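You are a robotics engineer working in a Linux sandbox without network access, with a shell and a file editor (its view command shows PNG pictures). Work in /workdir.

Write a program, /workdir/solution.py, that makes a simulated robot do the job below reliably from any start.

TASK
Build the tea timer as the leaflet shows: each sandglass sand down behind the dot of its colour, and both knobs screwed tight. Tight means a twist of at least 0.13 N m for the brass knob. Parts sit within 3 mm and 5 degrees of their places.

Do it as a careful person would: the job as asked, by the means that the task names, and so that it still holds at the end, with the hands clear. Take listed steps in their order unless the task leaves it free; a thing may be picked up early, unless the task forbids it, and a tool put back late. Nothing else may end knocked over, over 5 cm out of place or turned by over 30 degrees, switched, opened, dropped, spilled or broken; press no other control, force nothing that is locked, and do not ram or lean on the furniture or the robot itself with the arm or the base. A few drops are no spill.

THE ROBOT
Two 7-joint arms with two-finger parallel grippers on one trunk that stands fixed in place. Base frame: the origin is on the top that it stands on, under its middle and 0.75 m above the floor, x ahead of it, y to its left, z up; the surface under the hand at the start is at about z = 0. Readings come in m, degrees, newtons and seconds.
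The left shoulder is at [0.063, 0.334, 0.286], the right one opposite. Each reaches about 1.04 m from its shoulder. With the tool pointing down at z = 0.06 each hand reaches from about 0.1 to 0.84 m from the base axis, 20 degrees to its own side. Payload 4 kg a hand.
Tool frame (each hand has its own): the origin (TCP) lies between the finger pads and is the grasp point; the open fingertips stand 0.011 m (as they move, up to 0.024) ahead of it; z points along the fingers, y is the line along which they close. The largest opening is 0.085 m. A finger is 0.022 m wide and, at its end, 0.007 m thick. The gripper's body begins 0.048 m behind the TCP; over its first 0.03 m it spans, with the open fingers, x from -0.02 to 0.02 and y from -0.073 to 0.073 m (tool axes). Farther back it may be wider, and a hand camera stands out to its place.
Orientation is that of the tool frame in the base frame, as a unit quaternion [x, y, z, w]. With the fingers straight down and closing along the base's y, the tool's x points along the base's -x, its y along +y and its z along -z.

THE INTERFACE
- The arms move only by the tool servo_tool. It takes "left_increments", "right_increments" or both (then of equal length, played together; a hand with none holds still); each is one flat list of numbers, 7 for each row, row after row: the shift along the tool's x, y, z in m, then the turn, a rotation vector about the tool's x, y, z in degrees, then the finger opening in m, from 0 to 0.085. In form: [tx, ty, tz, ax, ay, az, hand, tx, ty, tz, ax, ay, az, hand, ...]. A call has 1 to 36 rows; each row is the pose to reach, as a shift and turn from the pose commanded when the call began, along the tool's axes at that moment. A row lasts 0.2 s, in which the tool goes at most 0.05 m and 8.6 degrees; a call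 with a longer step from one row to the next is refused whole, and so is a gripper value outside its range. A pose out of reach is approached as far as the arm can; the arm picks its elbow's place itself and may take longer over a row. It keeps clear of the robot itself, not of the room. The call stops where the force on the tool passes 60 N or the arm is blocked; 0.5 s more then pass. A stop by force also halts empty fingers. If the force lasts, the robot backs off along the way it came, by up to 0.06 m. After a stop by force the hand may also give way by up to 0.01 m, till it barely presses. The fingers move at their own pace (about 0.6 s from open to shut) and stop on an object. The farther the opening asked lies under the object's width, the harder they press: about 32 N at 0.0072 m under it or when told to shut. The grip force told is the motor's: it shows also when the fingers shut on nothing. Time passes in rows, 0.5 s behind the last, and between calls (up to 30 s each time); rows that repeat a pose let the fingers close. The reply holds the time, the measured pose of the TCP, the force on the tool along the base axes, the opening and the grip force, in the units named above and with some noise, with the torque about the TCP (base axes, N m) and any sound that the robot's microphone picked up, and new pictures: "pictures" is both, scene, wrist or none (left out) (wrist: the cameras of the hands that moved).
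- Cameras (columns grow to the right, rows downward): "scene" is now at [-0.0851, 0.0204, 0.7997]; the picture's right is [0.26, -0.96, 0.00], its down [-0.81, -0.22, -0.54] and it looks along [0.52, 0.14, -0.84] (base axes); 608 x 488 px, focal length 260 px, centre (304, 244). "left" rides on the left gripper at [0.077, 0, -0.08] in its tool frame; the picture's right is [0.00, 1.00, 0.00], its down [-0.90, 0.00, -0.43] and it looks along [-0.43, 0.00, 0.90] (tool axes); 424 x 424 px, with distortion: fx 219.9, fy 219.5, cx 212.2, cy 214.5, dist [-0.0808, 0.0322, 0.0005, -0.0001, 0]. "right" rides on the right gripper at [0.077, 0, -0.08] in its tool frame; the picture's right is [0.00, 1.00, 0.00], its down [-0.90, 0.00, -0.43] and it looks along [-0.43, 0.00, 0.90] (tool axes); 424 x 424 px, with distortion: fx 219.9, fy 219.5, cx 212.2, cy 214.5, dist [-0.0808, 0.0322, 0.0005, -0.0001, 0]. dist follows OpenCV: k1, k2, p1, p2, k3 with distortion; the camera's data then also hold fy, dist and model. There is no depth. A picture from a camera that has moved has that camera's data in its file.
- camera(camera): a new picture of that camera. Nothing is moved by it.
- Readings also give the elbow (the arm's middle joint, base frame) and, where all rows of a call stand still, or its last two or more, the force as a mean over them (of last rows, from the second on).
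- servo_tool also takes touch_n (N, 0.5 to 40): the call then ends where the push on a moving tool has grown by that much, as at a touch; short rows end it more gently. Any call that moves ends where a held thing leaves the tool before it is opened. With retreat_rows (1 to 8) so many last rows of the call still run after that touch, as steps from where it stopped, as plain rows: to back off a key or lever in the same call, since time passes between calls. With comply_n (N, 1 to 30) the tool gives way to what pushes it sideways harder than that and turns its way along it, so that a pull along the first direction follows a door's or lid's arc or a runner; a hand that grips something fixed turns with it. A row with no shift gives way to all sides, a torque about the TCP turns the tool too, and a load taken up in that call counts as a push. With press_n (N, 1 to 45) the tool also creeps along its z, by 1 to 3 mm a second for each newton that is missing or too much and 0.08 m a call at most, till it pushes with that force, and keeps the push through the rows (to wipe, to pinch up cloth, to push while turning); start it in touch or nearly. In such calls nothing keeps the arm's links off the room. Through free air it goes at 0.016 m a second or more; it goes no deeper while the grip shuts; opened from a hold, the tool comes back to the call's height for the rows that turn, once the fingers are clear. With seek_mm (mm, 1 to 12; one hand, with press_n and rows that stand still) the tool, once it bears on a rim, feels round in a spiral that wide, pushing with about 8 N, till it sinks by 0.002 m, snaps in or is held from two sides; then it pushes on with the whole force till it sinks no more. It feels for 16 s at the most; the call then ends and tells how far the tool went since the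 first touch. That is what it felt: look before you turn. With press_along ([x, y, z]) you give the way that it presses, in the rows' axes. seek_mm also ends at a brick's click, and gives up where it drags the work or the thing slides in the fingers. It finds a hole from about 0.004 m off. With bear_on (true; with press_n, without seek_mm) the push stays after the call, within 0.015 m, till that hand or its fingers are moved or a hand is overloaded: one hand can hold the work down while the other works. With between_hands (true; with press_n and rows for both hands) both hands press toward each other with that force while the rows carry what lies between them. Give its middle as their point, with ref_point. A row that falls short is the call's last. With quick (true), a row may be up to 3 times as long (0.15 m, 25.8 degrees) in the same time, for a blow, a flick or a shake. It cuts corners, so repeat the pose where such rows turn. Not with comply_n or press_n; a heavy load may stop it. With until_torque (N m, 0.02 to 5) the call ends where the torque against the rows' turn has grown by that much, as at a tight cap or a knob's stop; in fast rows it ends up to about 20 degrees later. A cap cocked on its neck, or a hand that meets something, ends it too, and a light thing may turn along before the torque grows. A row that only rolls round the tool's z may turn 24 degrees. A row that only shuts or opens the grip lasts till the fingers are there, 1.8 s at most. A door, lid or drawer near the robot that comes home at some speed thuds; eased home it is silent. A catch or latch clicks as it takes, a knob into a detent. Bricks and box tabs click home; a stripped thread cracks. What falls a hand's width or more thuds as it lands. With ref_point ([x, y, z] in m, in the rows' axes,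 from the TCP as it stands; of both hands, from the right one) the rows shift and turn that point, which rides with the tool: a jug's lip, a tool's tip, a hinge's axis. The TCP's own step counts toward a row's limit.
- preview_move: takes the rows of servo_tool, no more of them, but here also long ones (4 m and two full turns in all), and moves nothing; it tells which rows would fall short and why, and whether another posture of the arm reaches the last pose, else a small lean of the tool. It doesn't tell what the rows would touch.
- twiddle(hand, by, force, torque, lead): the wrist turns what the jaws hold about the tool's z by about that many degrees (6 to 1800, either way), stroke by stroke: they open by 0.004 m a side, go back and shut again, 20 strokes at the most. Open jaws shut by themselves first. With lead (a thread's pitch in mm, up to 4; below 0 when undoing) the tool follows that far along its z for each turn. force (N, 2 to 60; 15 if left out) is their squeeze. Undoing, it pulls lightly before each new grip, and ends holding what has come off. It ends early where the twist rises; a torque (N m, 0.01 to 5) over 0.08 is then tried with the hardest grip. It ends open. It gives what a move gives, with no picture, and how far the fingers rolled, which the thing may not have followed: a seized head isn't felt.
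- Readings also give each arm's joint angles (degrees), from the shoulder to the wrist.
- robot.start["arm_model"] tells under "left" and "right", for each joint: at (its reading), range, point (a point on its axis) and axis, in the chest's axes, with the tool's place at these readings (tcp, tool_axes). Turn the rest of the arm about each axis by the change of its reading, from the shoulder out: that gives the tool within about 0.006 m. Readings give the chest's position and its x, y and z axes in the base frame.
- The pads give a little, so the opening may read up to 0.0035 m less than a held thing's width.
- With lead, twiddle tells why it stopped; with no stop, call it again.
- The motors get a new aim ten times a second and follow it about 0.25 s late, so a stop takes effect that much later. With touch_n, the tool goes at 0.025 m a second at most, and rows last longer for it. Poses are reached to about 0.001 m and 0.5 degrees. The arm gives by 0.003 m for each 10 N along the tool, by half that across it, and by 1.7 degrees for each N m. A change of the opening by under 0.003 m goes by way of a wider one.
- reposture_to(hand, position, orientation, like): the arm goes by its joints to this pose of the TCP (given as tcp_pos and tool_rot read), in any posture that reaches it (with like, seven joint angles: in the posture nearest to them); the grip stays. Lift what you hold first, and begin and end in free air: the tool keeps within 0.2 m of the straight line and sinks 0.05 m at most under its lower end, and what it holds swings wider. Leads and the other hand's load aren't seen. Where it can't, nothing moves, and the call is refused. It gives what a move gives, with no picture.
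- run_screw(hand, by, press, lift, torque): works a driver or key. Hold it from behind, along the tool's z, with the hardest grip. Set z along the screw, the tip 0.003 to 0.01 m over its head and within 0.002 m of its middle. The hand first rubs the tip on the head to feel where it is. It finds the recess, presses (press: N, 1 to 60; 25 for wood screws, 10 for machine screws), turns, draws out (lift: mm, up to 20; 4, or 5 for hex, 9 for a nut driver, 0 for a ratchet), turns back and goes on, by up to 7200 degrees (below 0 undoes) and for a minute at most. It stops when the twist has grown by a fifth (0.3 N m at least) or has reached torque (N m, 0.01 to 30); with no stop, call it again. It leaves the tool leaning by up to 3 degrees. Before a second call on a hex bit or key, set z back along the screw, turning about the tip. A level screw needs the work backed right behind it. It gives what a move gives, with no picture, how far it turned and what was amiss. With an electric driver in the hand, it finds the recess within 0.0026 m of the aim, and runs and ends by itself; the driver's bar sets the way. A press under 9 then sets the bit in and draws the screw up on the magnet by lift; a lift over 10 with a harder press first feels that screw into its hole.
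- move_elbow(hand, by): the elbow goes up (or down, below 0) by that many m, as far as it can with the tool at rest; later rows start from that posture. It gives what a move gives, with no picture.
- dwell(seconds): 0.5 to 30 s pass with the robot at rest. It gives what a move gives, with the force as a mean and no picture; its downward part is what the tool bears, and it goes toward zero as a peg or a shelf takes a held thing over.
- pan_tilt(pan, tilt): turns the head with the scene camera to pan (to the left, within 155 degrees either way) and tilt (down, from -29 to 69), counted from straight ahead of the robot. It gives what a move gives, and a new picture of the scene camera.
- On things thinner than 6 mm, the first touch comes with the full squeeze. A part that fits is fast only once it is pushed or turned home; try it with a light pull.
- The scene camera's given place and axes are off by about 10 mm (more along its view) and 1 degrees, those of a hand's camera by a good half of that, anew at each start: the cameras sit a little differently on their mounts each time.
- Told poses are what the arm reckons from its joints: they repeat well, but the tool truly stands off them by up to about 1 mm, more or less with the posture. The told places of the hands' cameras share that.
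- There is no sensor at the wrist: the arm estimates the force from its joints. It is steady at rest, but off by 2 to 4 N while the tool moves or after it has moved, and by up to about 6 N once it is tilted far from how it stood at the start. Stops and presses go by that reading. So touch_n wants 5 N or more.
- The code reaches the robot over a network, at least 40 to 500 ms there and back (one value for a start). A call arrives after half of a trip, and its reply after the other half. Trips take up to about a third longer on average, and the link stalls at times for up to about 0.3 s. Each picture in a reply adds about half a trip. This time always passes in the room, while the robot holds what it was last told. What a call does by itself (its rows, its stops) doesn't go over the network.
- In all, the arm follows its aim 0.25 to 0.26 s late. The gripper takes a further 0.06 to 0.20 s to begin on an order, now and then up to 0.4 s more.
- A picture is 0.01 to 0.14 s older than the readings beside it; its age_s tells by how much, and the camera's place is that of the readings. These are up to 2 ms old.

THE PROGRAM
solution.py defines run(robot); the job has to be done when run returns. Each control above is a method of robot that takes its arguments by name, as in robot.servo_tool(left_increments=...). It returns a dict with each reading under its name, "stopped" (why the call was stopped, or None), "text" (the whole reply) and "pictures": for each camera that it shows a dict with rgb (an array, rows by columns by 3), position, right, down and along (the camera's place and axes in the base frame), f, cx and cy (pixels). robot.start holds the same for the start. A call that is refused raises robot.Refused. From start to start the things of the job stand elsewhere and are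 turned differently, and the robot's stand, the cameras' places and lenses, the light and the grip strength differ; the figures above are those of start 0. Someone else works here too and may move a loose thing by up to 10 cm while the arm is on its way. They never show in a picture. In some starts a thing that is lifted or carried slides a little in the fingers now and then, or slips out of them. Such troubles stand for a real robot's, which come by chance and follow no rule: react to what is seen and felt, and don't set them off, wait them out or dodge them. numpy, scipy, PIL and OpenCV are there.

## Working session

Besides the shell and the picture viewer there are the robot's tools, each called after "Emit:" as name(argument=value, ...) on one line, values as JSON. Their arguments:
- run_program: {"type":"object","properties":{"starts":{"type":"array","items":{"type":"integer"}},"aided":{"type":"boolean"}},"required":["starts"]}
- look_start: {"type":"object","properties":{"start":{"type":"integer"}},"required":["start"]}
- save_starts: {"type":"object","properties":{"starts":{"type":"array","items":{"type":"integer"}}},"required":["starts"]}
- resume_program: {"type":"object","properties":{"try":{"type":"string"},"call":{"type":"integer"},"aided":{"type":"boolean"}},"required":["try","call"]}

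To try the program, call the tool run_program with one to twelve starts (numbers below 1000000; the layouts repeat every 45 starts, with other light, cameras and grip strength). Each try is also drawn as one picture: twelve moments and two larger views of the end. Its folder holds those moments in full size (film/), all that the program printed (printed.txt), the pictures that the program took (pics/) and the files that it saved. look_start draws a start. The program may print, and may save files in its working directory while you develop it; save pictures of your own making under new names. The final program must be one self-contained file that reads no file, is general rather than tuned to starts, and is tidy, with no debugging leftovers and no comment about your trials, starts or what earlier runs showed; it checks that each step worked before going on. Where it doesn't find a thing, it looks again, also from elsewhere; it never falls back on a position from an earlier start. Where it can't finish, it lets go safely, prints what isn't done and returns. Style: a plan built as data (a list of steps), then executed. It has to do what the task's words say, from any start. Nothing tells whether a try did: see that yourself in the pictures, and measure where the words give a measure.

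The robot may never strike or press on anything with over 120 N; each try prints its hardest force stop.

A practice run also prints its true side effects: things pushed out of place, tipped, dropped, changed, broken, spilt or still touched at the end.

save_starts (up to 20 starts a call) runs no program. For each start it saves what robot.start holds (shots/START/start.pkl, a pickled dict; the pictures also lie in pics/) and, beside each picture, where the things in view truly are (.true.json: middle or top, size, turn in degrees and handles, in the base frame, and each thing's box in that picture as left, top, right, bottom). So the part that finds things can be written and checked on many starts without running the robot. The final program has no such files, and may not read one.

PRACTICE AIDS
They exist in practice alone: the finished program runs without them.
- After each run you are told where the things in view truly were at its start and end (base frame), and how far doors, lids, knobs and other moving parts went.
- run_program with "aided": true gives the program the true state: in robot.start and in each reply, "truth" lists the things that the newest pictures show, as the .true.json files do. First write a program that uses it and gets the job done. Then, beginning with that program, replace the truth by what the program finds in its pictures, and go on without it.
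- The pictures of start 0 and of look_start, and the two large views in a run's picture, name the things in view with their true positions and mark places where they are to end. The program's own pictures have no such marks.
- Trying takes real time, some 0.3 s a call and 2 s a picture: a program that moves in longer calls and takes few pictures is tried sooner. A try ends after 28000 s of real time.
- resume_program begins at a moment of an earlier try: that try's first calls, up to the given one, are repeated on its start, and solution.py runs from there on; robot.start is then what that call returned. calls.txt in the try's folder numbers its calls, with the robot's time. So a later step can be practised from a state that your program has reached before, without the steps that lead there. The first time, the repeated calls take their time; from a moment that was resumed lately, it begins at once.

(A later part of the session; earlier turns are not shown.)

Emit:
run_program(starts=[1531,1534,1539,1543,1548,1552,1557,1566], aided=true)

```text
start 1531: the program ran to its end; ended at 1733 s after 704 calls; force stops 0; side effects: none; picture: runs/022_start1531/film.png
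truly, at the start (base frame, m): red sandglass middle [0.173, 0.349, 0.017], turned -108.0 degrees; green sandglass middle [0.284, 0.278, 0.056], turned 109.0 degrees; yellow sandglass middle [0.334, 0.317, 0.057], turned -79.0 degrees; turned pillar middle [0.358, -0.15, 0.05], turned -92.0 degrees; turned pillar middle [0.356, -0.235, 0.05], turned -92.0 degrees; walnut top plate middle [0.239, -0.191, 0.022], turned -92.0 degrees; brass knob middle [0.375, -0.082, 0.01], turned 81.0 degrees; brass knob middle [0.296, -0.215, 0.018], turned 74.0 degrees; kettle lid middle [0.506, -0.122, 0.207], turned to 80.0 degrees (shut 0.0, open 80.0); kettle lid button middle [0.502, -0.145, 0.148], slid to -0.0 (shut 0.0, open 0.003); electric kettle middle [0.511, -0.09, 0.074], turned -99.0 degrees; kettle switch middle [0.501, -0.151, 0.016], turned to 0.0 degrees (shut 0.0, open 14.0); stoneware cup middle [0.469, 0.037, 0.035], turned 111.0 degrees; stoneware cup middle [0.568, 0.037, 0.035], turned -23.0 degrees; pillar board middle [0.292, -0.193, 0.012], turned -92.0 degrees; stoneware cup middle [0.469, 0.125, 0.035], turned 44.0 degrees
truly, at the end (base frame, m): red sandglass middle [0.296, 0.011, 0.066], turned 48.0 degrees; green sandglass middle [0.294, 0.091, 0.066], turned 124.0 degrees; yellow sandglass middle [0.296, 0.05, 0.066], turned -19.0 degrees; turned pillar middle [0.295, 0.122, 0.066], turned -93.0 degrees; turned pillar middle [0.296, -0.022, 0.066], turned -92.0 degrees; walnut top plate middle [0.295, 0.05, 0.114], turned -89.0 degrees; brass knob middle [0.295, 0.122, 0.135], turned -105.0 degrees; brass knob middle [0.295, -0.022, 0.135], turned 10.0 degrees
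truly, parts that move: kettle lid turns from 0 (shut) to 80 (open) degrees: 80 at the start, 80 to 80 on the way, 80 at the end; kettle lid button slides from 0 (shut) to 3 (open) mm: -0 at the start, -0 to -0 on the way, -0 at the end; kettle switch turns from 0 (shut) to 14 (open) degrees: 0 at the start, 0 to 0 on the way, 0 at the end; top desk drawer slides from 0 (shut) to 360 (open) mm: 0 at the start, 0 to 0 on the way, 0 at the end; earbud case lid turns from 0 (shut) to 100 (open) degrees: -0 at the start, -0 to -0 on the way, -0 at the end; middle desk drawer slides from 0 (shut) to 360 (open) mm: 0 at the start, 0 to 0 on the way, 0 at the end
Try 1 to stand the red sandglass behind its dot: the red sandglass slipped out of the fingers.
Try 1 to set a knob on the left rod: the brass knob slipped out of the fingers.
Try 2 to set a knob on the left rod: the brass knob is no longer where it was seen.
Try 2 to set a knob on the right rod: no hand could take the brass knob as it was.
The tea timer is built.
704 calls 187 pics 1733 s sim 2867 s real 134 s cpu

start 1534: the program ran to its end; ended at 926 s after 437 calls; force stops 0; side effects: none; picture: runs/022_start1534/film.png
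truly, at the start (base frame, m): red sandglass middle [0.268, 0.369, 0.057], turned -89.0 degrees; green sandglass middle [0.312, 0.226, 0.048], turned -179.0 degrees; yellow sandglass middle [0.373, 0.365, 0.057], turned -89.0 degrees; turned pillar middle [0.336, -0.09, 0.05], turned -95.0 degrees; turned pillar middle [0.329, -0.174, 0.05], turned -95.0 degrees; walnut top plate middle [0.215, -0.125, 0.022], turned -95.0 degrees; brass knob middle [0.283, -0.029, 0.014], turned -4.0 degrees; brass knob middle [0.281, -0.132, 0.018], turned 138.0 degrees; kettle lid middle [0.506, -0.072, 0.207], turned to 80.0 degrees (shut 0.0, open 80.0); kettle lid button middle [0.502, -0.095, 0.148], slid to -0.0 (shut 0.0, open 0.003); bottle cap middle [0.7, 0.573, 0.174], turned -52.0 degrees; electric kettle middle [0.511, -0.04, 0.074], turned -99.0 degrees; tea timer leaflet middle [0.682, 0.255, 0.147], turned -90.0 degrees; stoneware cup middle [0.469, 0.087, 0.035], turned 111.0 degrees; earbud case lid middle [0.432, 0.546, 0.02], turned to -0.0 degrees (shut 0.0, open 100.0); kettle switch middle [0.501, -0.101, 0.016], turned to 0.0 degrees (shut 0.0, open 14.0)
truly, at the end (base frame, m): red sandglass middle [0.296, 0.061, 0.066], turned 108.0 degrees; green sandglass middle [0.296, 0.141, 0.066], turned 166.0 degrees; yellow sandglass middle [0.295, 0.1, 0.066], turned -20.0 degrees; turned pillar middle [0.379, 0.007, 0.009], turned 60.0 degrees; turned pillar middle [0.295, 0.171, 0.066], turned -49.0 degrees; walnut top plate middle [0.215, -0.125, 0.022], turned -95.0 degrees; brass knob middle [0.283, -0.029, 0.014], turned -4.0 degrees; brass knob middle [0.281, -0.132, 0.018], turned 138.0 degrees; slate timer foot middle [0.295, 0.1, 0.065], turned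 -90.0 degrees; stoneware cup middle [0.469, 0.175, 0.035], turned 44.0 degrees; stoneware cup middle [0.469, 0.087, 0.035], turned 111.0 degrees; sandglass board middle [0.318, 0.329, 0.008], turned -90.0 degrees; stoneware cup middle [0.577, 0.179, 0.035], turned -90.0 degrees; stoneware cup middle [0.568, 0.087, 0.035], turned -23.0 degrees; electric kettle middle [0.511, -0.04, 0.074], turned -99.0 degrees; kettle lid middle [0.506, -0.072, 0.207], turned to 80.0 degrees (shut 0.0, open 80.0)
truly, parts that move: kettle lid turns from 0 (shut) to 80 (open) degrees: 80 at the start, 80 to 80 on the way, 80 at the end; kettle lid button slides from 0 (shut) to 3 (open) mm: -0 at the start, -0 to -0 on the way, -0 at the end; earbud case lid turns from 0 (shut) to 100 (open) degrees: -0 at the start, -0 to -0 on the way, -0 at the end; kettle switch turns from 0 (shut) to 14 (open) degrees: 0 at the start, 0 to 0 on the way, 0 at the end; top desk drawer slides from 0 (shut) to 360 (open) mm: 0 at the start, 0 to 0 on the way, 0 at the end
Try 1 to slip a pillar over the right rod: no hand can take the pillar as it lies, nor push it free.
Try 2 to slip a pillar over the right rod: no hand can take the pillar as it lies, nor push it free.
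Try 3 to slip a pillar over the right rod: no hand can take the pillar as it lies, nor push it free.
Try 4 to slip a pillar over the right rod: no hand can take the pillar as it lies, nor push it free.
Try 5 to slip a pillar over the right rod: no hand can take the pillar as it lies, nor push it free.
Try 6 to slip a pillar over the right rod: no hand can take the pillar as it lies, nor push it free.
Not done: slip a pillar over the right rod; lay the top plate on; set a knob on the left rod; set a knob on the right rod.
437 calls 131 pics 926 s sim 1616 s real 122 s cpu

start 1539: the program ran to its end; ended at 1363 s after 623 calls; force stops 0; side effects: none; picture: runs/022_start1539/film.png
truly, at the start (base frame, m): red sandglass middle [0.32, 0.274, 0.021], turned -42.0 degrees; green sandglass middle [0.327, 0.167, 0.056], turned -109.0 degrees; yellow sandglass middle [0.352, 0.212, 0.056], turned -15.0 degrees; turned pillar middle [0.341, -0.257, 0.05], turned -110.0 degrees; turned pillar middle [0.311, -0.337, 0.05], turned -110.0 degrees; walnut top plate middle [0.215, -0.258, 0.022], turned -110.0 degrees; brass knob middle [0.295, -0.214, 0.018], turned -6.0 degrees; brass knob middle [0.279, -0.275, 0.018], turned 161.0 degrees; kettle lid middle [0.506, -0.222, 0.207], turned to 80.0 degrees (shut 0.0, open 80.0); kettle lid button middle [0.502, -0.245, 0.148], slid to -0.0 (shut 0.0, open 0.003); electric kettle middle [0.511, -0.19, 0.074], turned -99.0 degrees; kettle switch middle [0.501, -0.251, 0.016], turned to 0.0 degrees (shut 0.0, open 14.0); stoneware cup middle [0.469, 0.025, 0.035], turned 44.0 degrees; tea timer leaflet middle [0.682, 0.105, 0.147], turned -90.0 degrees; sandglass board middle [0.323, 0.176,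 0.008], turned -94.0 degrees; stoneware cup middle [0.468, -0.063, 0.035], turned 111.0 degrees
truly, at the end (base frame, m): red sandglass middle [0.294, -0.089, 0.066], turned -12.0 degrees; green sandglass middle [0.297, -0.009, 0.066], turned -91.0 degrees; yellow sandglass middle [0.296, -0.049, 0.066], turned -37.0 degrees; turned pillar middle [0.294, -0.122, 0.066], turned -55.0 degrees; turned pillar middle [0.297, 0.023, 0.066], turned 54.0 degrees; walnut top plate middle [0.295, -0.049, 0.114], turned -91.0 degrees; brass knob middle [0.296, 0.022, 0.135], turned -23.0 degrees; brass knob middle [0.295, -0.122, 0.135], turned 64.0 degrees
truly, parts that move: kettle lid turns from 0 (shut) to 80 (open) degrees: 80 at the start, 80 to 80 on the way, 80 at the end; kettle lid button slides from 0 (shut) to 3 (open) mm: -0 at the start, -0 to -0 on the way, -0 at the end; kettle switch turns from 0 (shut) to 14 (open) degrees: 0 at the start, 0 to 0 on the way, 0 at the end; top desk drawer slides from 0 (shut) to 360 (open) mm: 0 at the start, 0 to 0 on the way, 0 at the end; earbud case lid turns from 0 (shut) to 100 (open) degrees: -0 at the start, -0 to -0 on the way, -0 at the end; middle desk drawer slides from 0 (shut) to 360 (open) mm: 0 at the start, 0 to 0 on the way, 0 at the end
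Try 2 to set a knob on the left rod: no hand could take the brass knob as it was.
The tea timer is built.
623 calls 165 pics 1363 s sim 2329 s real 113 s cpu

start 1543: the program ran to its end; ended at 1735 s after 698 calls; force stops 0; side effects: none; picture: runs/022_start1543/film.png
truly, at the start (base frame, m): red sandglass middle [0.274, 0.199, 0.056], turned 16.0 degrees; green sandglass middle [0.279, 0.126, 0.057], turned -101.0 degrees; yellow sandglass middle [0.336, 0.208, 0.056], turned 126.0 degrees; turned pillar middle [0.352, -0.212, 0.05], turned -91.0 degrees; turned pillar middle [0.35, -0.297, 0.05], turned -91.0 degrees; walnut top plate middle [0.233, -0.255, 0.022], turned -91.0 degrees; brass knob middle [0.293, -0.224, 0.018], turned -114.0 degrees; brass knob middle [0.304, -0.32, 0.018], turned -110.0 degrees; kettle lid middle [0.506, -0.222, 0.207], turned to 80.0 degrees (shut 0.0, open 80.0); kettle lid button middle [0.502, -0.245, 0.148], slid to -0.0 (shut 0.0, open 0.003); electric kettle middle [0.511, -0.19, 0.074], turned -99.0 degrees; stoneware cup middle [0.469, 0.025, 0.035], turned 44.0 degrees; kettle switch middle [0.501, -0.251, 0.016], turned to 0.0 degrees (shut 0.0, open 14.0); tea timer leaflet middle [0.682, 0.105, 0.147], turned -90.0 degrees; stoneware cup middle [0.577, 0.029, 0.035], turned -90.0 degrees; sandglass board middle [0.291, 0.159, 0.008], turned -101.0 degrees
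truly, at the end (base frame, m): red sandglass middle [0.292, -0.086, 0.066], turned -46.0 degrees; green sandglass middle [0.297, -0.006, 0.066], turned -149.0 degrees; yellow sandglass middle [0.295, -0.046, 0.066], turned 62.0 degrees; turned pillar middle [0.29, -0.118, 0.066], turned -161.0 degrees; turned pillar middle [0.298, 0.026, 0.066], turned -69.0 degrees; walnut top plate middle [0.294, -0.046, 0.114], turned -94.0 degrees; brass knob middle [0.298, 0.026, 0.135], turned 159.0 degrees; brass knob middle [0.29, -0.118, 0.135], turned -7.0 degrees
truly, parts that move: kettle lid turns from 0 (shut) to 80 (open) degrees: 80 at the start, 80 to 80 on the way, 80 at the end; kettle lid button slides from 0 (shut) to 3 (open) mm: -0 at the start, -0 to -0 on the way, -0 at the end; kettle switch turns from 0 (shut) to 14 (open) degrees: 0 at the start, 0 to 0 on the way, 0 at the end; top desk drawer slides from 0 (shut) to 360 (open) mm: 0 at the start, 0 to 0 on the way, 0 at the end; earbud case lid turns from 0 (shut) to 100 (open) degrees: -0 at the start, -0 to -0 on the way, -0 at the end
Try 2 to stand the red sandglass behind its dot: no hand can take the red sandglass as it lies, nor push it free.
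Try 1 to slip a pillar over the right rod: the hands cannot pass the pillar between them.
Try 2 to set a knob on the left rod: no hand could take the brass knob as it was.
The tea timer is built.
698 calls 197 pics 1735 s sim 2933 s real 137 s cpu

start 1548: the program ran to its end; ended at 1135 s after 508 calls; force stops 0; side effects: none; picture: runs/022_start1548/film.png
truly, at the start (base frame, m): red sandglass middle [0.214, 0.308, 0.057], turned -97.0 degrees; green sandglass middle [0.229, 0.201, 0.056], turned -57.0 degrees; yellow sandglass middle [0.307, 0.315, 0.056], turned -170.0 degrees; turned pillar middle [0.345, -0.117, 0.05], turned -84.0 degrees; turned pillar middle [0.354, -0.202, 0.05], turned -84.0 degrees; walnut top plate middle [0.232, -0.174, 0.022], turned -84.0 degrees; brass knob middle [0.292, -0.123, 0.018], turned -174.0 degrees; brass knob middle [0.301, -0.207, 0.018], turned -174.0 degrees; kettle lid middle [0.506, -0.122, 0.207], turned to 80.0 degrees (shut 0.0, open 80.0); kettle lid button middle [0.502, -0.145, 0.148], slid to -0.0 (shut 0.0, open 0.003); bottle cap middle [0.7, 0.523, 0.174], turned -52.0 degrees; earbud case lid middle [0.432, 0.496, 0.02], turned to -0.0 degrees (shut 0.0, open 100.0); lipstick middle [0.474, 0.503, 0.006], turned -74.0 degrees; earbud case middle [0.432, 0.496, 0.007], turned -66.0 degrees; kettle base middle [0.562, 0.505, 0.015], turned -90.0 degrees; water bottle middle [0.7, 0.523, 0.089], turned -52.0 degrees
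truly, at the end (base frame, m): red sandglass middle [0.296, 0.011, 0.066], turned -82.0 degrees; green sandglass middle [0.296, 0.091, 0.066], turned 177.0 degrees; yellow sandglass middle [0.296, 0.051, 0.066], turned 125.0 degrees; turned pillar middle [0.295, 0.122, 0.066], turned -98.0 degrees; turned pillar middle [0.294, -0.022, 0.066], turned -23.0 degrees; walnut top plate middle [0.077, -0.015, 0.006], turned -89.0 degrees; brass knob middle [0.292, -0.122, 0.018], turned -174.0 degrees; brass knob middle [0.301, -0.207, 0.018], turned -174.0 degrees; slate timer foot middle [0.295, 0.05, 0.065], turned -90.0 degrees; pillar board middle [0.285, -0.168, 0.012], turned -84.0 degrees; stoneware cup middle [0.468, 0.037, 0.035], turned 111.0 degrees; kettle lid middle [0.506, -0.122, 0.207], turned to 80.0 degrees (shut 0.0, open 80.0); stoneware cup middle [0.469, 0.125, 0.035], turned 44.0 degrees; electric kettle middle [0.511, -0.09, 0.074], turned -99.0 degrees; sandglass board middle [0.259, 0.262, 0.008], turned -97.0 degrees; top desk drawer middle [0.159, -0.07, -0.137], slid to 0.0 (shut 0.0, open 0.36)
truly, parts that move: kettle lid turns from 0 (shut) to 80 (open) degrees: 80 at the start, 80 to 80 on the way, 80 at the end; kettle lid button slides from 0 (shut) to 3 (open) mm: -0 at the start, -0 to -0 on the way, -0 at the end; earbud case lid turns from 0 (shut) to 100 (open) degrees: -0 at the start, -0 to -0 on the way, -0 at the end; kettle switch turns from 0 (shut) to 14 (open) degrees: 0 at the start, 0 to 0 on the way, 0 at the end; top desk drawer slides from 0 (shut) to 360 (open) mm: 0 at the start, 0 to 0 on the way, 0 at the end
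Try 2 to lay the top plate on: no hand can take the top plate as it lies, nor push it free.
Try 3 to lay the top plate on: no hand can take the top plate as it lies, nor push it free.
Try 4 to lay the top plate on: no hand can take the top plate as it lies, nor push it free.
Try 5 to lay the top plate on: no hand can take the top plate as it lies, nor push it free.
Try 6 to lay the top plate on: no hand can take the top plate as it lies, nor push it free.
Not done: lay the top plate on; set a knob on the left rod; set a knob on the right rod.
508 calls 153 pics 1134 s sim 1943 s real 138 s cpu

start 1552: the program ran to its end; ended at 1471 s after 633 calls; force stops 0; side effects: none; picture: runs/022_start1552/film.png
truly, at the start (base frame, m): red sandglass middle [0.168, 0.326, 0.012], turned -134.0 degrees; green sandglass middle [0.166, 0.202, 0.02], turned 65.0 degrees; yellow sandglass middle [0.298, 0.24, 0.057], turned -91.0 degrees; turned pillar middle [0.307, -0.18, 0.05], turned -90.0 degrees; turned pillar middle [0.307, -0.265, 0.05], turned -90.0 degrees; walnut top plate middle [0.189, -0.226, 0.022], turned -90.0 degrees; brass knob middle [0.235, -0.152, 0.018], turned -88.0 degrees; brass knob middle [0.252, -0.317, 0.01], turned -14.0 degrees; kettle lid middle [0.456, -0.172, 0.207], turned to 80.0 degrees (shut 0.0, open 80.0); kettle lid button middle [0.452, -0.195, 0.148], slid to -0.0 (shut 0.0, open 0.003); electric kettle middle [0.461, -0.14, 0.074], turned -99.0 degrees; stoneware cup middle [0.518, -0.013, 0.035], turned -23.0 degrees; tea timer leaflet middle [0.635, 0.158, 0.147], turned -90.0 degrees; stoneware cup middle [0.418, -0.013, 0.035], turned 111.0 degrees; bottle cap middle [0.65, 0.473, 0.174], turned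 -52.0 degrees; stoneware cup middle [0.527, 0.079, 0.035], turned -90.0 degrees
truly, at the end (base frame, m): red sandglass middle [0.246, -0.039, 0.066], turned -89.0 degrees; green sandglass middle [0.246, 0.041, 0.066], turned -174.0 degrees; yellow sandglass middle [0.245, 0.001, 0.066], turned -136.0 degrees; turned pillar middle [0.245, -0.072, 0.066], turned 171.0 degrees; turned pillar middle [0.245, 0.072, 0.066], turned 22.0 degrees; walnut top plate middle [0.355, -0.041, 0.006], turned -80.0 degrees; brass knob middle [0.234, -0.152, 0.018], turned -88.0 degrees; brass knob middle [0.252, -0.317, 0.01], turned -14.0 degrees; slate timer foot middle [0.245, 0.0, 0.065], turned -90.0 degrees; pillar board middle [0.242, -0.225, 0.012], turned -90.0 degrees; stoneware cup middle [0.418, -0.013, 0.035], turned 111.0 degrees; kettle lid middle [0.456, -0.172, 0.207], turned to 80.0 degrees (shut 0.0, open 80.0); stoneware cup middle [0.419, 0.075, 0.035], turned 44.0 degrees; sandglass board middle [0.243, 0.206, 0.008], turned -91.0 degrees; electric kettle middle [0.461, -0.14, 0.074], turned -99.0 degrees; kettle switch middle [0.451, -0.201, 0.016], turned to 0.0 degrees (shut 0.0, open 14.0)
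truly, parts that move: kettle lid turns from 0 (shut) to 80 (open) degrees: 80 at the start, 80 to 80 on the way, 80 at the end; kettle lid button slides from 0 (shut) to 3 (open) mm: -0 at the start, -0 to -0 on the way, -0 at the end; kettle switch turns from 0 (shut) to 14 (open) degrees: 0 at the start, 0 to 0 on the way, 0 at the end; earbud case lid turns from 0 (shut) to 100 (open) degrees: -0 at the start, -0 to -0 on the way, -0 at the end
Try 2 to stand the red sandglass behind its dot: no hand could take the red sandglass as it was.
Try 2 to lay the top plate on: no hand can take the top plate as it lies, nor push it free.
Try 3 to lay the top plate on: no hand can take the top plate as it lies, nor push it free.
Try 4 to lay the top plate on: no hand can take the top plate as it lies, nor push it free.
Try 5 to lay the top plate on: no hand can take the top plate as it lies, nor push it free.
Try 6 to lay the top plate on: no hand can take the top plate as it lies, nor push it free.
Not done: lay the top plate on; set a knob on the left rod; set a knob on the right rod.
633 calls 177 pics 1471 s sim 2412 s real 211 s cpu

start 1557: the program ran to its end; ended at 1100 s after 506 calls; force stops 0; side effects: none; picture: runs/022_start1557/film.png
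truly, at the start (base frame, m): red sandglass middle [0.266, 0.263, 0.057], turned -91.0 degrees; green sandglass middle [0.318, 0.237, 0.056], turned 12.0 degrees; yellow sandglass middle [0.371, 0.257, 0.057], turned -91.0 degrees; turned pillar middle [0.335, -0.174, 0.05], turned -84.0 degrees; turned pillar middle [0.344, -0.258, 0.05], turned -84.0 degrees; walnut top plate middle [0.223, -0.231, 0.022], turned -84.0 degrees; brass knob middle [0.282, -0.179, 0.018], turned -174.0 degrees; brass knob middle [0.278, -0.293, 0.018], turned 16.0 degrees; kettle lid middle [0.506, -0.172, 0.207], turned to 80.0 degrees (shut 0.0, open 80.0); kettle lid button middle [0.502, -0.195, 0.148], slid to -0.0 (shut 0.0, open 0.003); electric kettle middle [0.511, -0.14, 0.074], turned -99.0 degrees; kettle switch middle [0.501, -0.201, 0.016], turned to 0.0 degrees (shut 0.0, open 14.0); stoneware cup middle [0.469, 0.075, 0.035], turned 44.0 degrees; stoneware cup middle [0.468, -0.013, 0.035], turned 111.0 degrees; tea timer leaflet middle [0.682, 0.155, 0.147], turned -90.0 degrees; stoneware cup middle [0.568, -0.013, 0.035], turned -23.0 degrees
truly, at the end (base frame, m): red sandglass middle [0.294, -0.041, 0.066], turned -121.0 degrees; green sandglass middle [0.294, 0.039, 0.066], turned -63.0 degrees; yellow sandglass middle [0.295, -0.001, 0.066], turned -130.0 degrees; turned pillar middle [0.295, -0.072, 0.066], turned -112.0 degrees; turned pillar middle [0.295, 0.073, 0.066], turned -113.0 degrees; walnut top plate middle [0.295, 0.0, 0.114], turned -90.0 degrees; brass knob middle [0.295, 0.072, 0.135], turned 156.0 degrees; brass knob middle [0.295, -0.072, 0.135], turned 75.0 degrees
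truly, parts that move: kettle lid turns from 0 (shut) to 80 (open) degrees: 80 at the start, 80 to 80 on the way, 80 at the end; kettle lid button slides from 0 (shut) to 3 (open) mm: -0 at the start, -0 to -0 on the way, -0 at the end; kettle switch turns from 0 (shut) to 14 (open) degrees: 0 at the start, 0 to 0 on the way, 0 at the end; top desk drawer slides from 0 (shut) to 360 (open) mm: 0 at the start, 0 to 0 on the way, 0 at the end; earbud case lid turns from 0 (shut) to 100 (open) degrees: -0 at the start, -0 to -0 on the way, -0 at the end; middle desk drawer slides from 0 (shut) to 360 (open) mm: 0 at the start, 0 to 0 on the way, 0 at the end
Try 2 to set a knob on the left rod: no hand could take the brass knob as it was.
The tea timer is built.
506 calls 143 pics 1100 s sim 1918 s real 100 s cpu

start 1566: the program ran to its end; ended at 1451 s after 574 calls; force stops 0; side effects: none; picture: runs/022_start1566/film.png
truly, at the start (base frame, m): red sandglass middle [0.255, 0.265, 0.057], turned -90.0 degrees; green sandglass middle [0.224, 0.137, 0.048], turned -180.0 degrees; yellow sandglass middle [0.36, 0.26, 0.057], turned -90.0 degrees; turned pillar middle [0.389, -0.208, 0.05], turned -92.0 degrees; turned pillar middle [0.386, -0.293, 0.05], turned -92.0 degrees; walnut top plate middle [0.27, -0.25, 0.022], turned -92.0 degrees; brass knob middle [0.378, -0.122, 0.01], turned 117.0 degrees; brass knob middle [0.333, -0.254, 0.018], turned 40.0 degrees; kettle lid middle [0.506, -0.172, 0.207], turned to 80.0 degrees (shut 0.0, open 80.0); kettle lid button middle [0.502, -0.195, 0.148], slid to -0.0 (shut 0.0, open 0.003); electric kettle middle [0.511, -0.14, 0.074], turned -99.0 degrees; kettle switch middle [0.501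, -0.201, 0.016], turned to 0.0 degrees (shut 0.0, open 14.0); tea timer leaflet middle [0.682, 0.155, 0.147], turned -90.0 degrees; earbud case lid middle [0.432, 0.446, 0.02], turned to -0.0 degrees (shut 0.0, open 100.0); earbud case middle [0.432, 0.446, 0.007], turned -66.0 degrees; stoneware cup middle [0.469, -0.013, 0.035], turned 111.0 degrees
truly, at the end (base frame, m): red sandglass middle [0.294, -0.041, 0.066], turned -157.0 degrees; green sandglass middle [0.294, 0.04, 0.066], turned 150.0 degrees; yellow sandglass middle [0.295, -0.001, 0.066], turned 11.0 degrees; turned pillar middle [0.294, -0.072, 0.066], turned 157.0 degrees; turned pillar middle [0.295, 0.071, 0.066], turned -113.0 degrees; walnut top plate middle [0.367, -0.056, 0.015], turned -108.0 degrees; brass knob middle [0.378, -0.122, 0.01], turned 117.0 degrees; brass knob middle [0.333, -0.254, 0.018], turned 40.0 degrees; slate timer foot middle [0.295, 0.0, 0.065], turned -90.0 degrees; stoneware cup middle [0.469, 0.075, 0.035], turned 44.0 degrees; stoneware cup middle [0.469, -0.013, 0.035], turned 111.0 degrees; sandglass board middle [0.305, 0.225, 0.008], turned -90.0 degrees; kettle lid middle [0.506, -0.172, 0.207], turned to 80.0 degrees (shut 0.0, open 80.0); electric kettle middle [0.511, -0.14, 0.074], turned -99.0 degrees; stoneware cup middle [0.568, -0.013, 0.035], turned -23.0 degrees; stoneware cup middle [0.577, 0.079, 0.035], turned -90.0 degrees
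truly, parts that move: kettle lid turns from 0 (shut) to 80 (open) degrees: 80 at the start, 80 to 80 on the way, 80 at the end; kettle lid button slides from 0 (shut) to 3 (open) mm: -0 at the start, -0 to -0 on the way, -0 at the end; kettle switch turns from 0 (shut) to 14 (open) degrees: 0 at the start, 0 to 0 on the way, 0 at the end; earbud case lid turns from 0 (shut) to 100 (open) degrees: -0 at the start, -0 to -0 on the way, -0 at the end; top desk drawer slides from 0 (shut) to 360 (open) mm: 0 at the start, 0 to 0 on the way, 0 at the end
Try 2 to stand the yellow sandglass behind its dot: no hand could take the yellow sandglass as it was.
Try 1 to slip a pillar over the right rod: the hands cannot pass the pillar between them.
Try 2 to lay the top plate on: no hand can take the top plate as it lies, nor push it free.
Try 3 to lay the top plate on: no hand can take the top plate as it lies, nor push it free.
Try 4 to lay the top plate on: no hand can take the top plate as it lies, nor push it free.
Try 5 to lay the top plate on: no hand can take the top plate as it lies, nor push it free.
Try 6 to lay the top plate on: no hand can take the top plate as it lies, nor push it free.
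Not done: lay the top plate on; set a knob on the left rod; set a knob on the right rod.
574 calls 165 pics 1450 s sim 2381 s real 148 s cpu
```

```bash
cd /workdir; for s in 1531 1534 1539 1543 1548 1552 1557 1566; do echo "== $s"; grep -E "STOP|DROP|FORCED|push|RAISE|REFUSED|MOVED" runs/022_start$s/log.txt | cut -c1-150 | awk '!s[substr($0,index($0,"]"))]++' | head -24; done
```

```text
== 1531
[152 t381] RAISE pick the red sandglass slipped out of the fingers
[157 t395] MOVED red sandglass 62 [0.228, 0.378, 0.012] 90
[328 t810] DROP top plate [ 239.9 -190.6   91.1]
[331 t815] RAISE bring dropped
[372 t918] RAISE route the right arm has no free way
[393 t971] STOP servo_tool stopped in row 6 (left hand): it sank and bears again, or is held from two sides; the commanded pose is now the measured on
[424 t1039] RAISE pick the brass knob slipped out of the fingers
[430 t1052] MOVED brass knob 20 [0.356, -0.078, 0.014] 90
[445 t1090] MOVED brass knob 68 [0.358, -0.186, 0.018] 0
[445 t1090] RAISE pick the brass knob is no longer where it was seen
[480 t1176] DROP brass knob [ 194.5 -183.1  253.8]
[490 t1196] MOVED brass knob 290 [0.013, -0.15, 0.01] 0
[495 t1209] FORCED push brass knob
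[504 t1242] pushed to [ 374.5 -126.2   13.9]
[504 t1242] RAISE fetch no hand could take the brass knob as it was
[511 t1256] MOVED brass knob 8 [0.372, -0.089, 0.013] 90
[632 t1558] DROP brass knob [  92.7 -124.2  100.1]
[641 t1576] MOVED brass knob 115 [0.106, -0.082, 0.01] 180
== 1534
[111 t228] DROP yellow sandglass [372.4 364.8 127.3]
[114 t232] RAISE bring dropped
[183 t376] DROP red sandglass [268.2 368.9 127.8]
[264 t531] DROP pillar [343.4  51.  159.9]
[272 t545] MOVED turned pillar 114 [0.379, 0.007, 0.009] 90
[333 t666] RAISE way_out no hand can take the pillar as it lies, nor push it free
== 1539
[64 t159] DROP green sandglass [327.7 166.8 125. ]
[67 t164] RAISE bring dropped
[131 t286] DROP yellow sandglass [351.6 158.4 154.7]
[139 t301] MOVED yellow sandglass 63 [0.348, 0.149, 0.056] 0
[201 t443] DROP red sandglass [319.9 274.   90.6]
[204 t450] RAISE hand_over dropped
[210 t462] MOVED red sandglass 12 [0.319, 0.262, 0.021] 89
[287 t653] DROP pillar [ 341.2 -256.6  120.7]
[434 t973] STOP servo_tool stopped in row 6 (left hand): it sank and bears again, or is held from two sides; the commanded pose is now the measured on
[470 t1040] DROP brass knob [ 296.2 -213.8   87.1]
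[487 t1071] FORCED push brass knob
[498 t1106] pushed to [ 326.9 -258.9   15.4]
[498 t1106] RAISE fetch no hand could take the brass knob as it was
[506 t1121] MOVED brass knob 47 [0.324, -0.262, 0.018] 0
[567 t1247] DROP brass knob [ 297.3 -218.4   87.3]
== 1543
[136 t324] DROP red sandglass [344.9  -6.6 223.1]
[139 t329] RAISE bring dropped
[144 t341] MOVED red sandglass 241 [0.383, -0.011, 0.012] 90
[162 t393] FORCED push red sandglass
[162 t393] RAISE way_out no hand can take the red sandglass as it lies, nor push it free
[238 t584] DROP pillar [337.1 -96.  174.5]
[246 t600] MOVED turned pillar 129 [0.379, -0.093, 0.009] 90
[315 t784] RAISE hand_over the hands cannot pass the pillar between them
[328 t821] MOVED turned pillar 159 [0.21, -0.1, 0.009] 90
[417 t1036] RAISE route the right arm has no free way
[437 t1085] STOP servo_tool stopped in row 6 (left hand): it sank and bears again, or is held from two sides; the commanded pose is now the measured o
[484 t1203] DROP brass knob [ 293.7 -128.   173.4]
[493 t1221] MOVED brass knob 614 [0.472, 0.364, 0.013] 90
[499 t1235] FORCED push brass knob
[509 t1268] pushed to [ 354.1 -319.2   17. ]
[509 t1268] RAISE fetch no hand could take the brass knob as it was
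[515 t1283] MOVED brass knob 46 [0.35, -0.317, 0.018] 0
[637 t1588] DROP brass knob [389.8 277.4  51.9]
[646 t1605] MOVED brass knob 135 [0.381, 0.264, 0.014] 90
== 1548
[112 t240] DROP yellow sandglass [322.6 221.5 176.3]
[115 t245] RAISE bring dropped
[121 t256] MOVED yellow sandglass 100 [0.325, 0.217, 0.056] 0
[318 t676] DROP top plate [275.    9.3 227. ]
[326 t690] MOVED green sandglass 66 [0.351, 0.092, 0.029] 116
[326 t690] MOVED walnut top plate 223 [0.077, -0.015, 0.006] 180
[337 t713] RAISE check_row out of place: green sandglass
[415 t877] RAISE way_out no hand can take the top plate as it lies, nor push it free
[495 t1095] RAISE route the right arm has no free way
== 1552
[74 t175] DROP green sandglass [165.5 203.5  90.2]
[77 t182] RAISE hand_over dropped
[83 t194] MOVED green sandglass 325 [0.1, -0.116, 0.012] 90
[95 t222] RAISE route the left arm has no free way
[201 t484] DROP yellow sandglass [291.8 172.1 165.5]
[204 t488] RAISE bring dropped
[209 t498] MOVED yellow sandglass 79 [0.291, 0.161, 0.056] 0
[277 t638] DROP red sandglass [168.6 328.1  81.1]
[286 t658] MOVED red sandglass 38 [0.204, 0.315, 0.012] 90
[302 t691] FORCED push red sandglass
[312 t721] pushed to [162.7 344.9  11.8]
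[312 t721] RAISE fetch no hand could take the red sandglass as it was
[389 t891] DROP pillar [273.2   2.7 184.6]
[397 t906] MOVED turned pillar 193 [0.268, 0.008, 0.066] 0
[469 t1059] RAISE route the right arm has no free way
[524 t1187] DROP top plate [272.3 -54.9 167. ]
[532 t1202] MOVED walnut top plate 249 [0.355, -0.041, 0.006] 0
[551 t1245] RAISE way_out no hand can take the top plate as it lies, nor push it free
== 1557
[101 t232] DROP yellow sandglass [369.  233.5 142.6]
[104 t236] RAISE bring dropped
[110 t248] MOVED yellow sandglass 29 [0.367, 0.228, 0.056] 0
[215 t471] DROP pillar [ 337.5 -117.7  147.9]
[223 t486] MOVED turned pillar 59 [0.338, -0.116, 0.042] 0
[353 t778] RAISE route the right arm has no free way
[395 t866] DROP brass knob [ 281.9 -176.2   83.4]
[413 t900] FORCED push brass knob
[423 t931] pushed to [ 328.4 -287.9   16.2]
[423 t931] RAISE fetch no hand could take the brass knob as it was
[428 t942] MOVED brass knob 44 [0.322, -0.298, 0.018] 0
== 1566
[105 t254] DROP yellow sandglass [358.9 241.7 139.2]
[108 t259] RAISE bring dropped
[114 t272] MOVED yellow sandglass 80 [0.352, 0.189, 0.02] 90
[131 t319] FORCED push yellow sandglass
[139 t345] pushed to [370.  186.3  20.2]
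[139 t345] RAISE fetch no hand could take the yellow sandglass as it was
[144 t356] MOVED yellow sandglass 11 [0.363, 0.189, 0.02] 90
[165 t411] DROP red sandglass [254.9 264.3 126.5]
[240 t578] REFUSED reposture_to it found no way there; nothing moved
[240 t578] RAISE call reposture_to was refused: it found no way there; nothing moved
[292 t704] DROP pillar [349.7 -48.5 173.3]
[300 t721] MOVED turned pillar 152 [0.378, -0.062, 0.01] 90
[370 t902] RAISE hand_over the hands cannot pass the pillar between them
[383 t938] MOVED turned pillar 104 [0.211, 0.049, 0.009] 90
[471 t1158] DROP top plate [335.3 -58.5 166.7]
[479 t1176] MOVED walnut top plate 217 [0.367, -0.056, 0.015] 151
[498 t1227] RAISE way_out no hand can take the top plate as it lies, nor push it free
```

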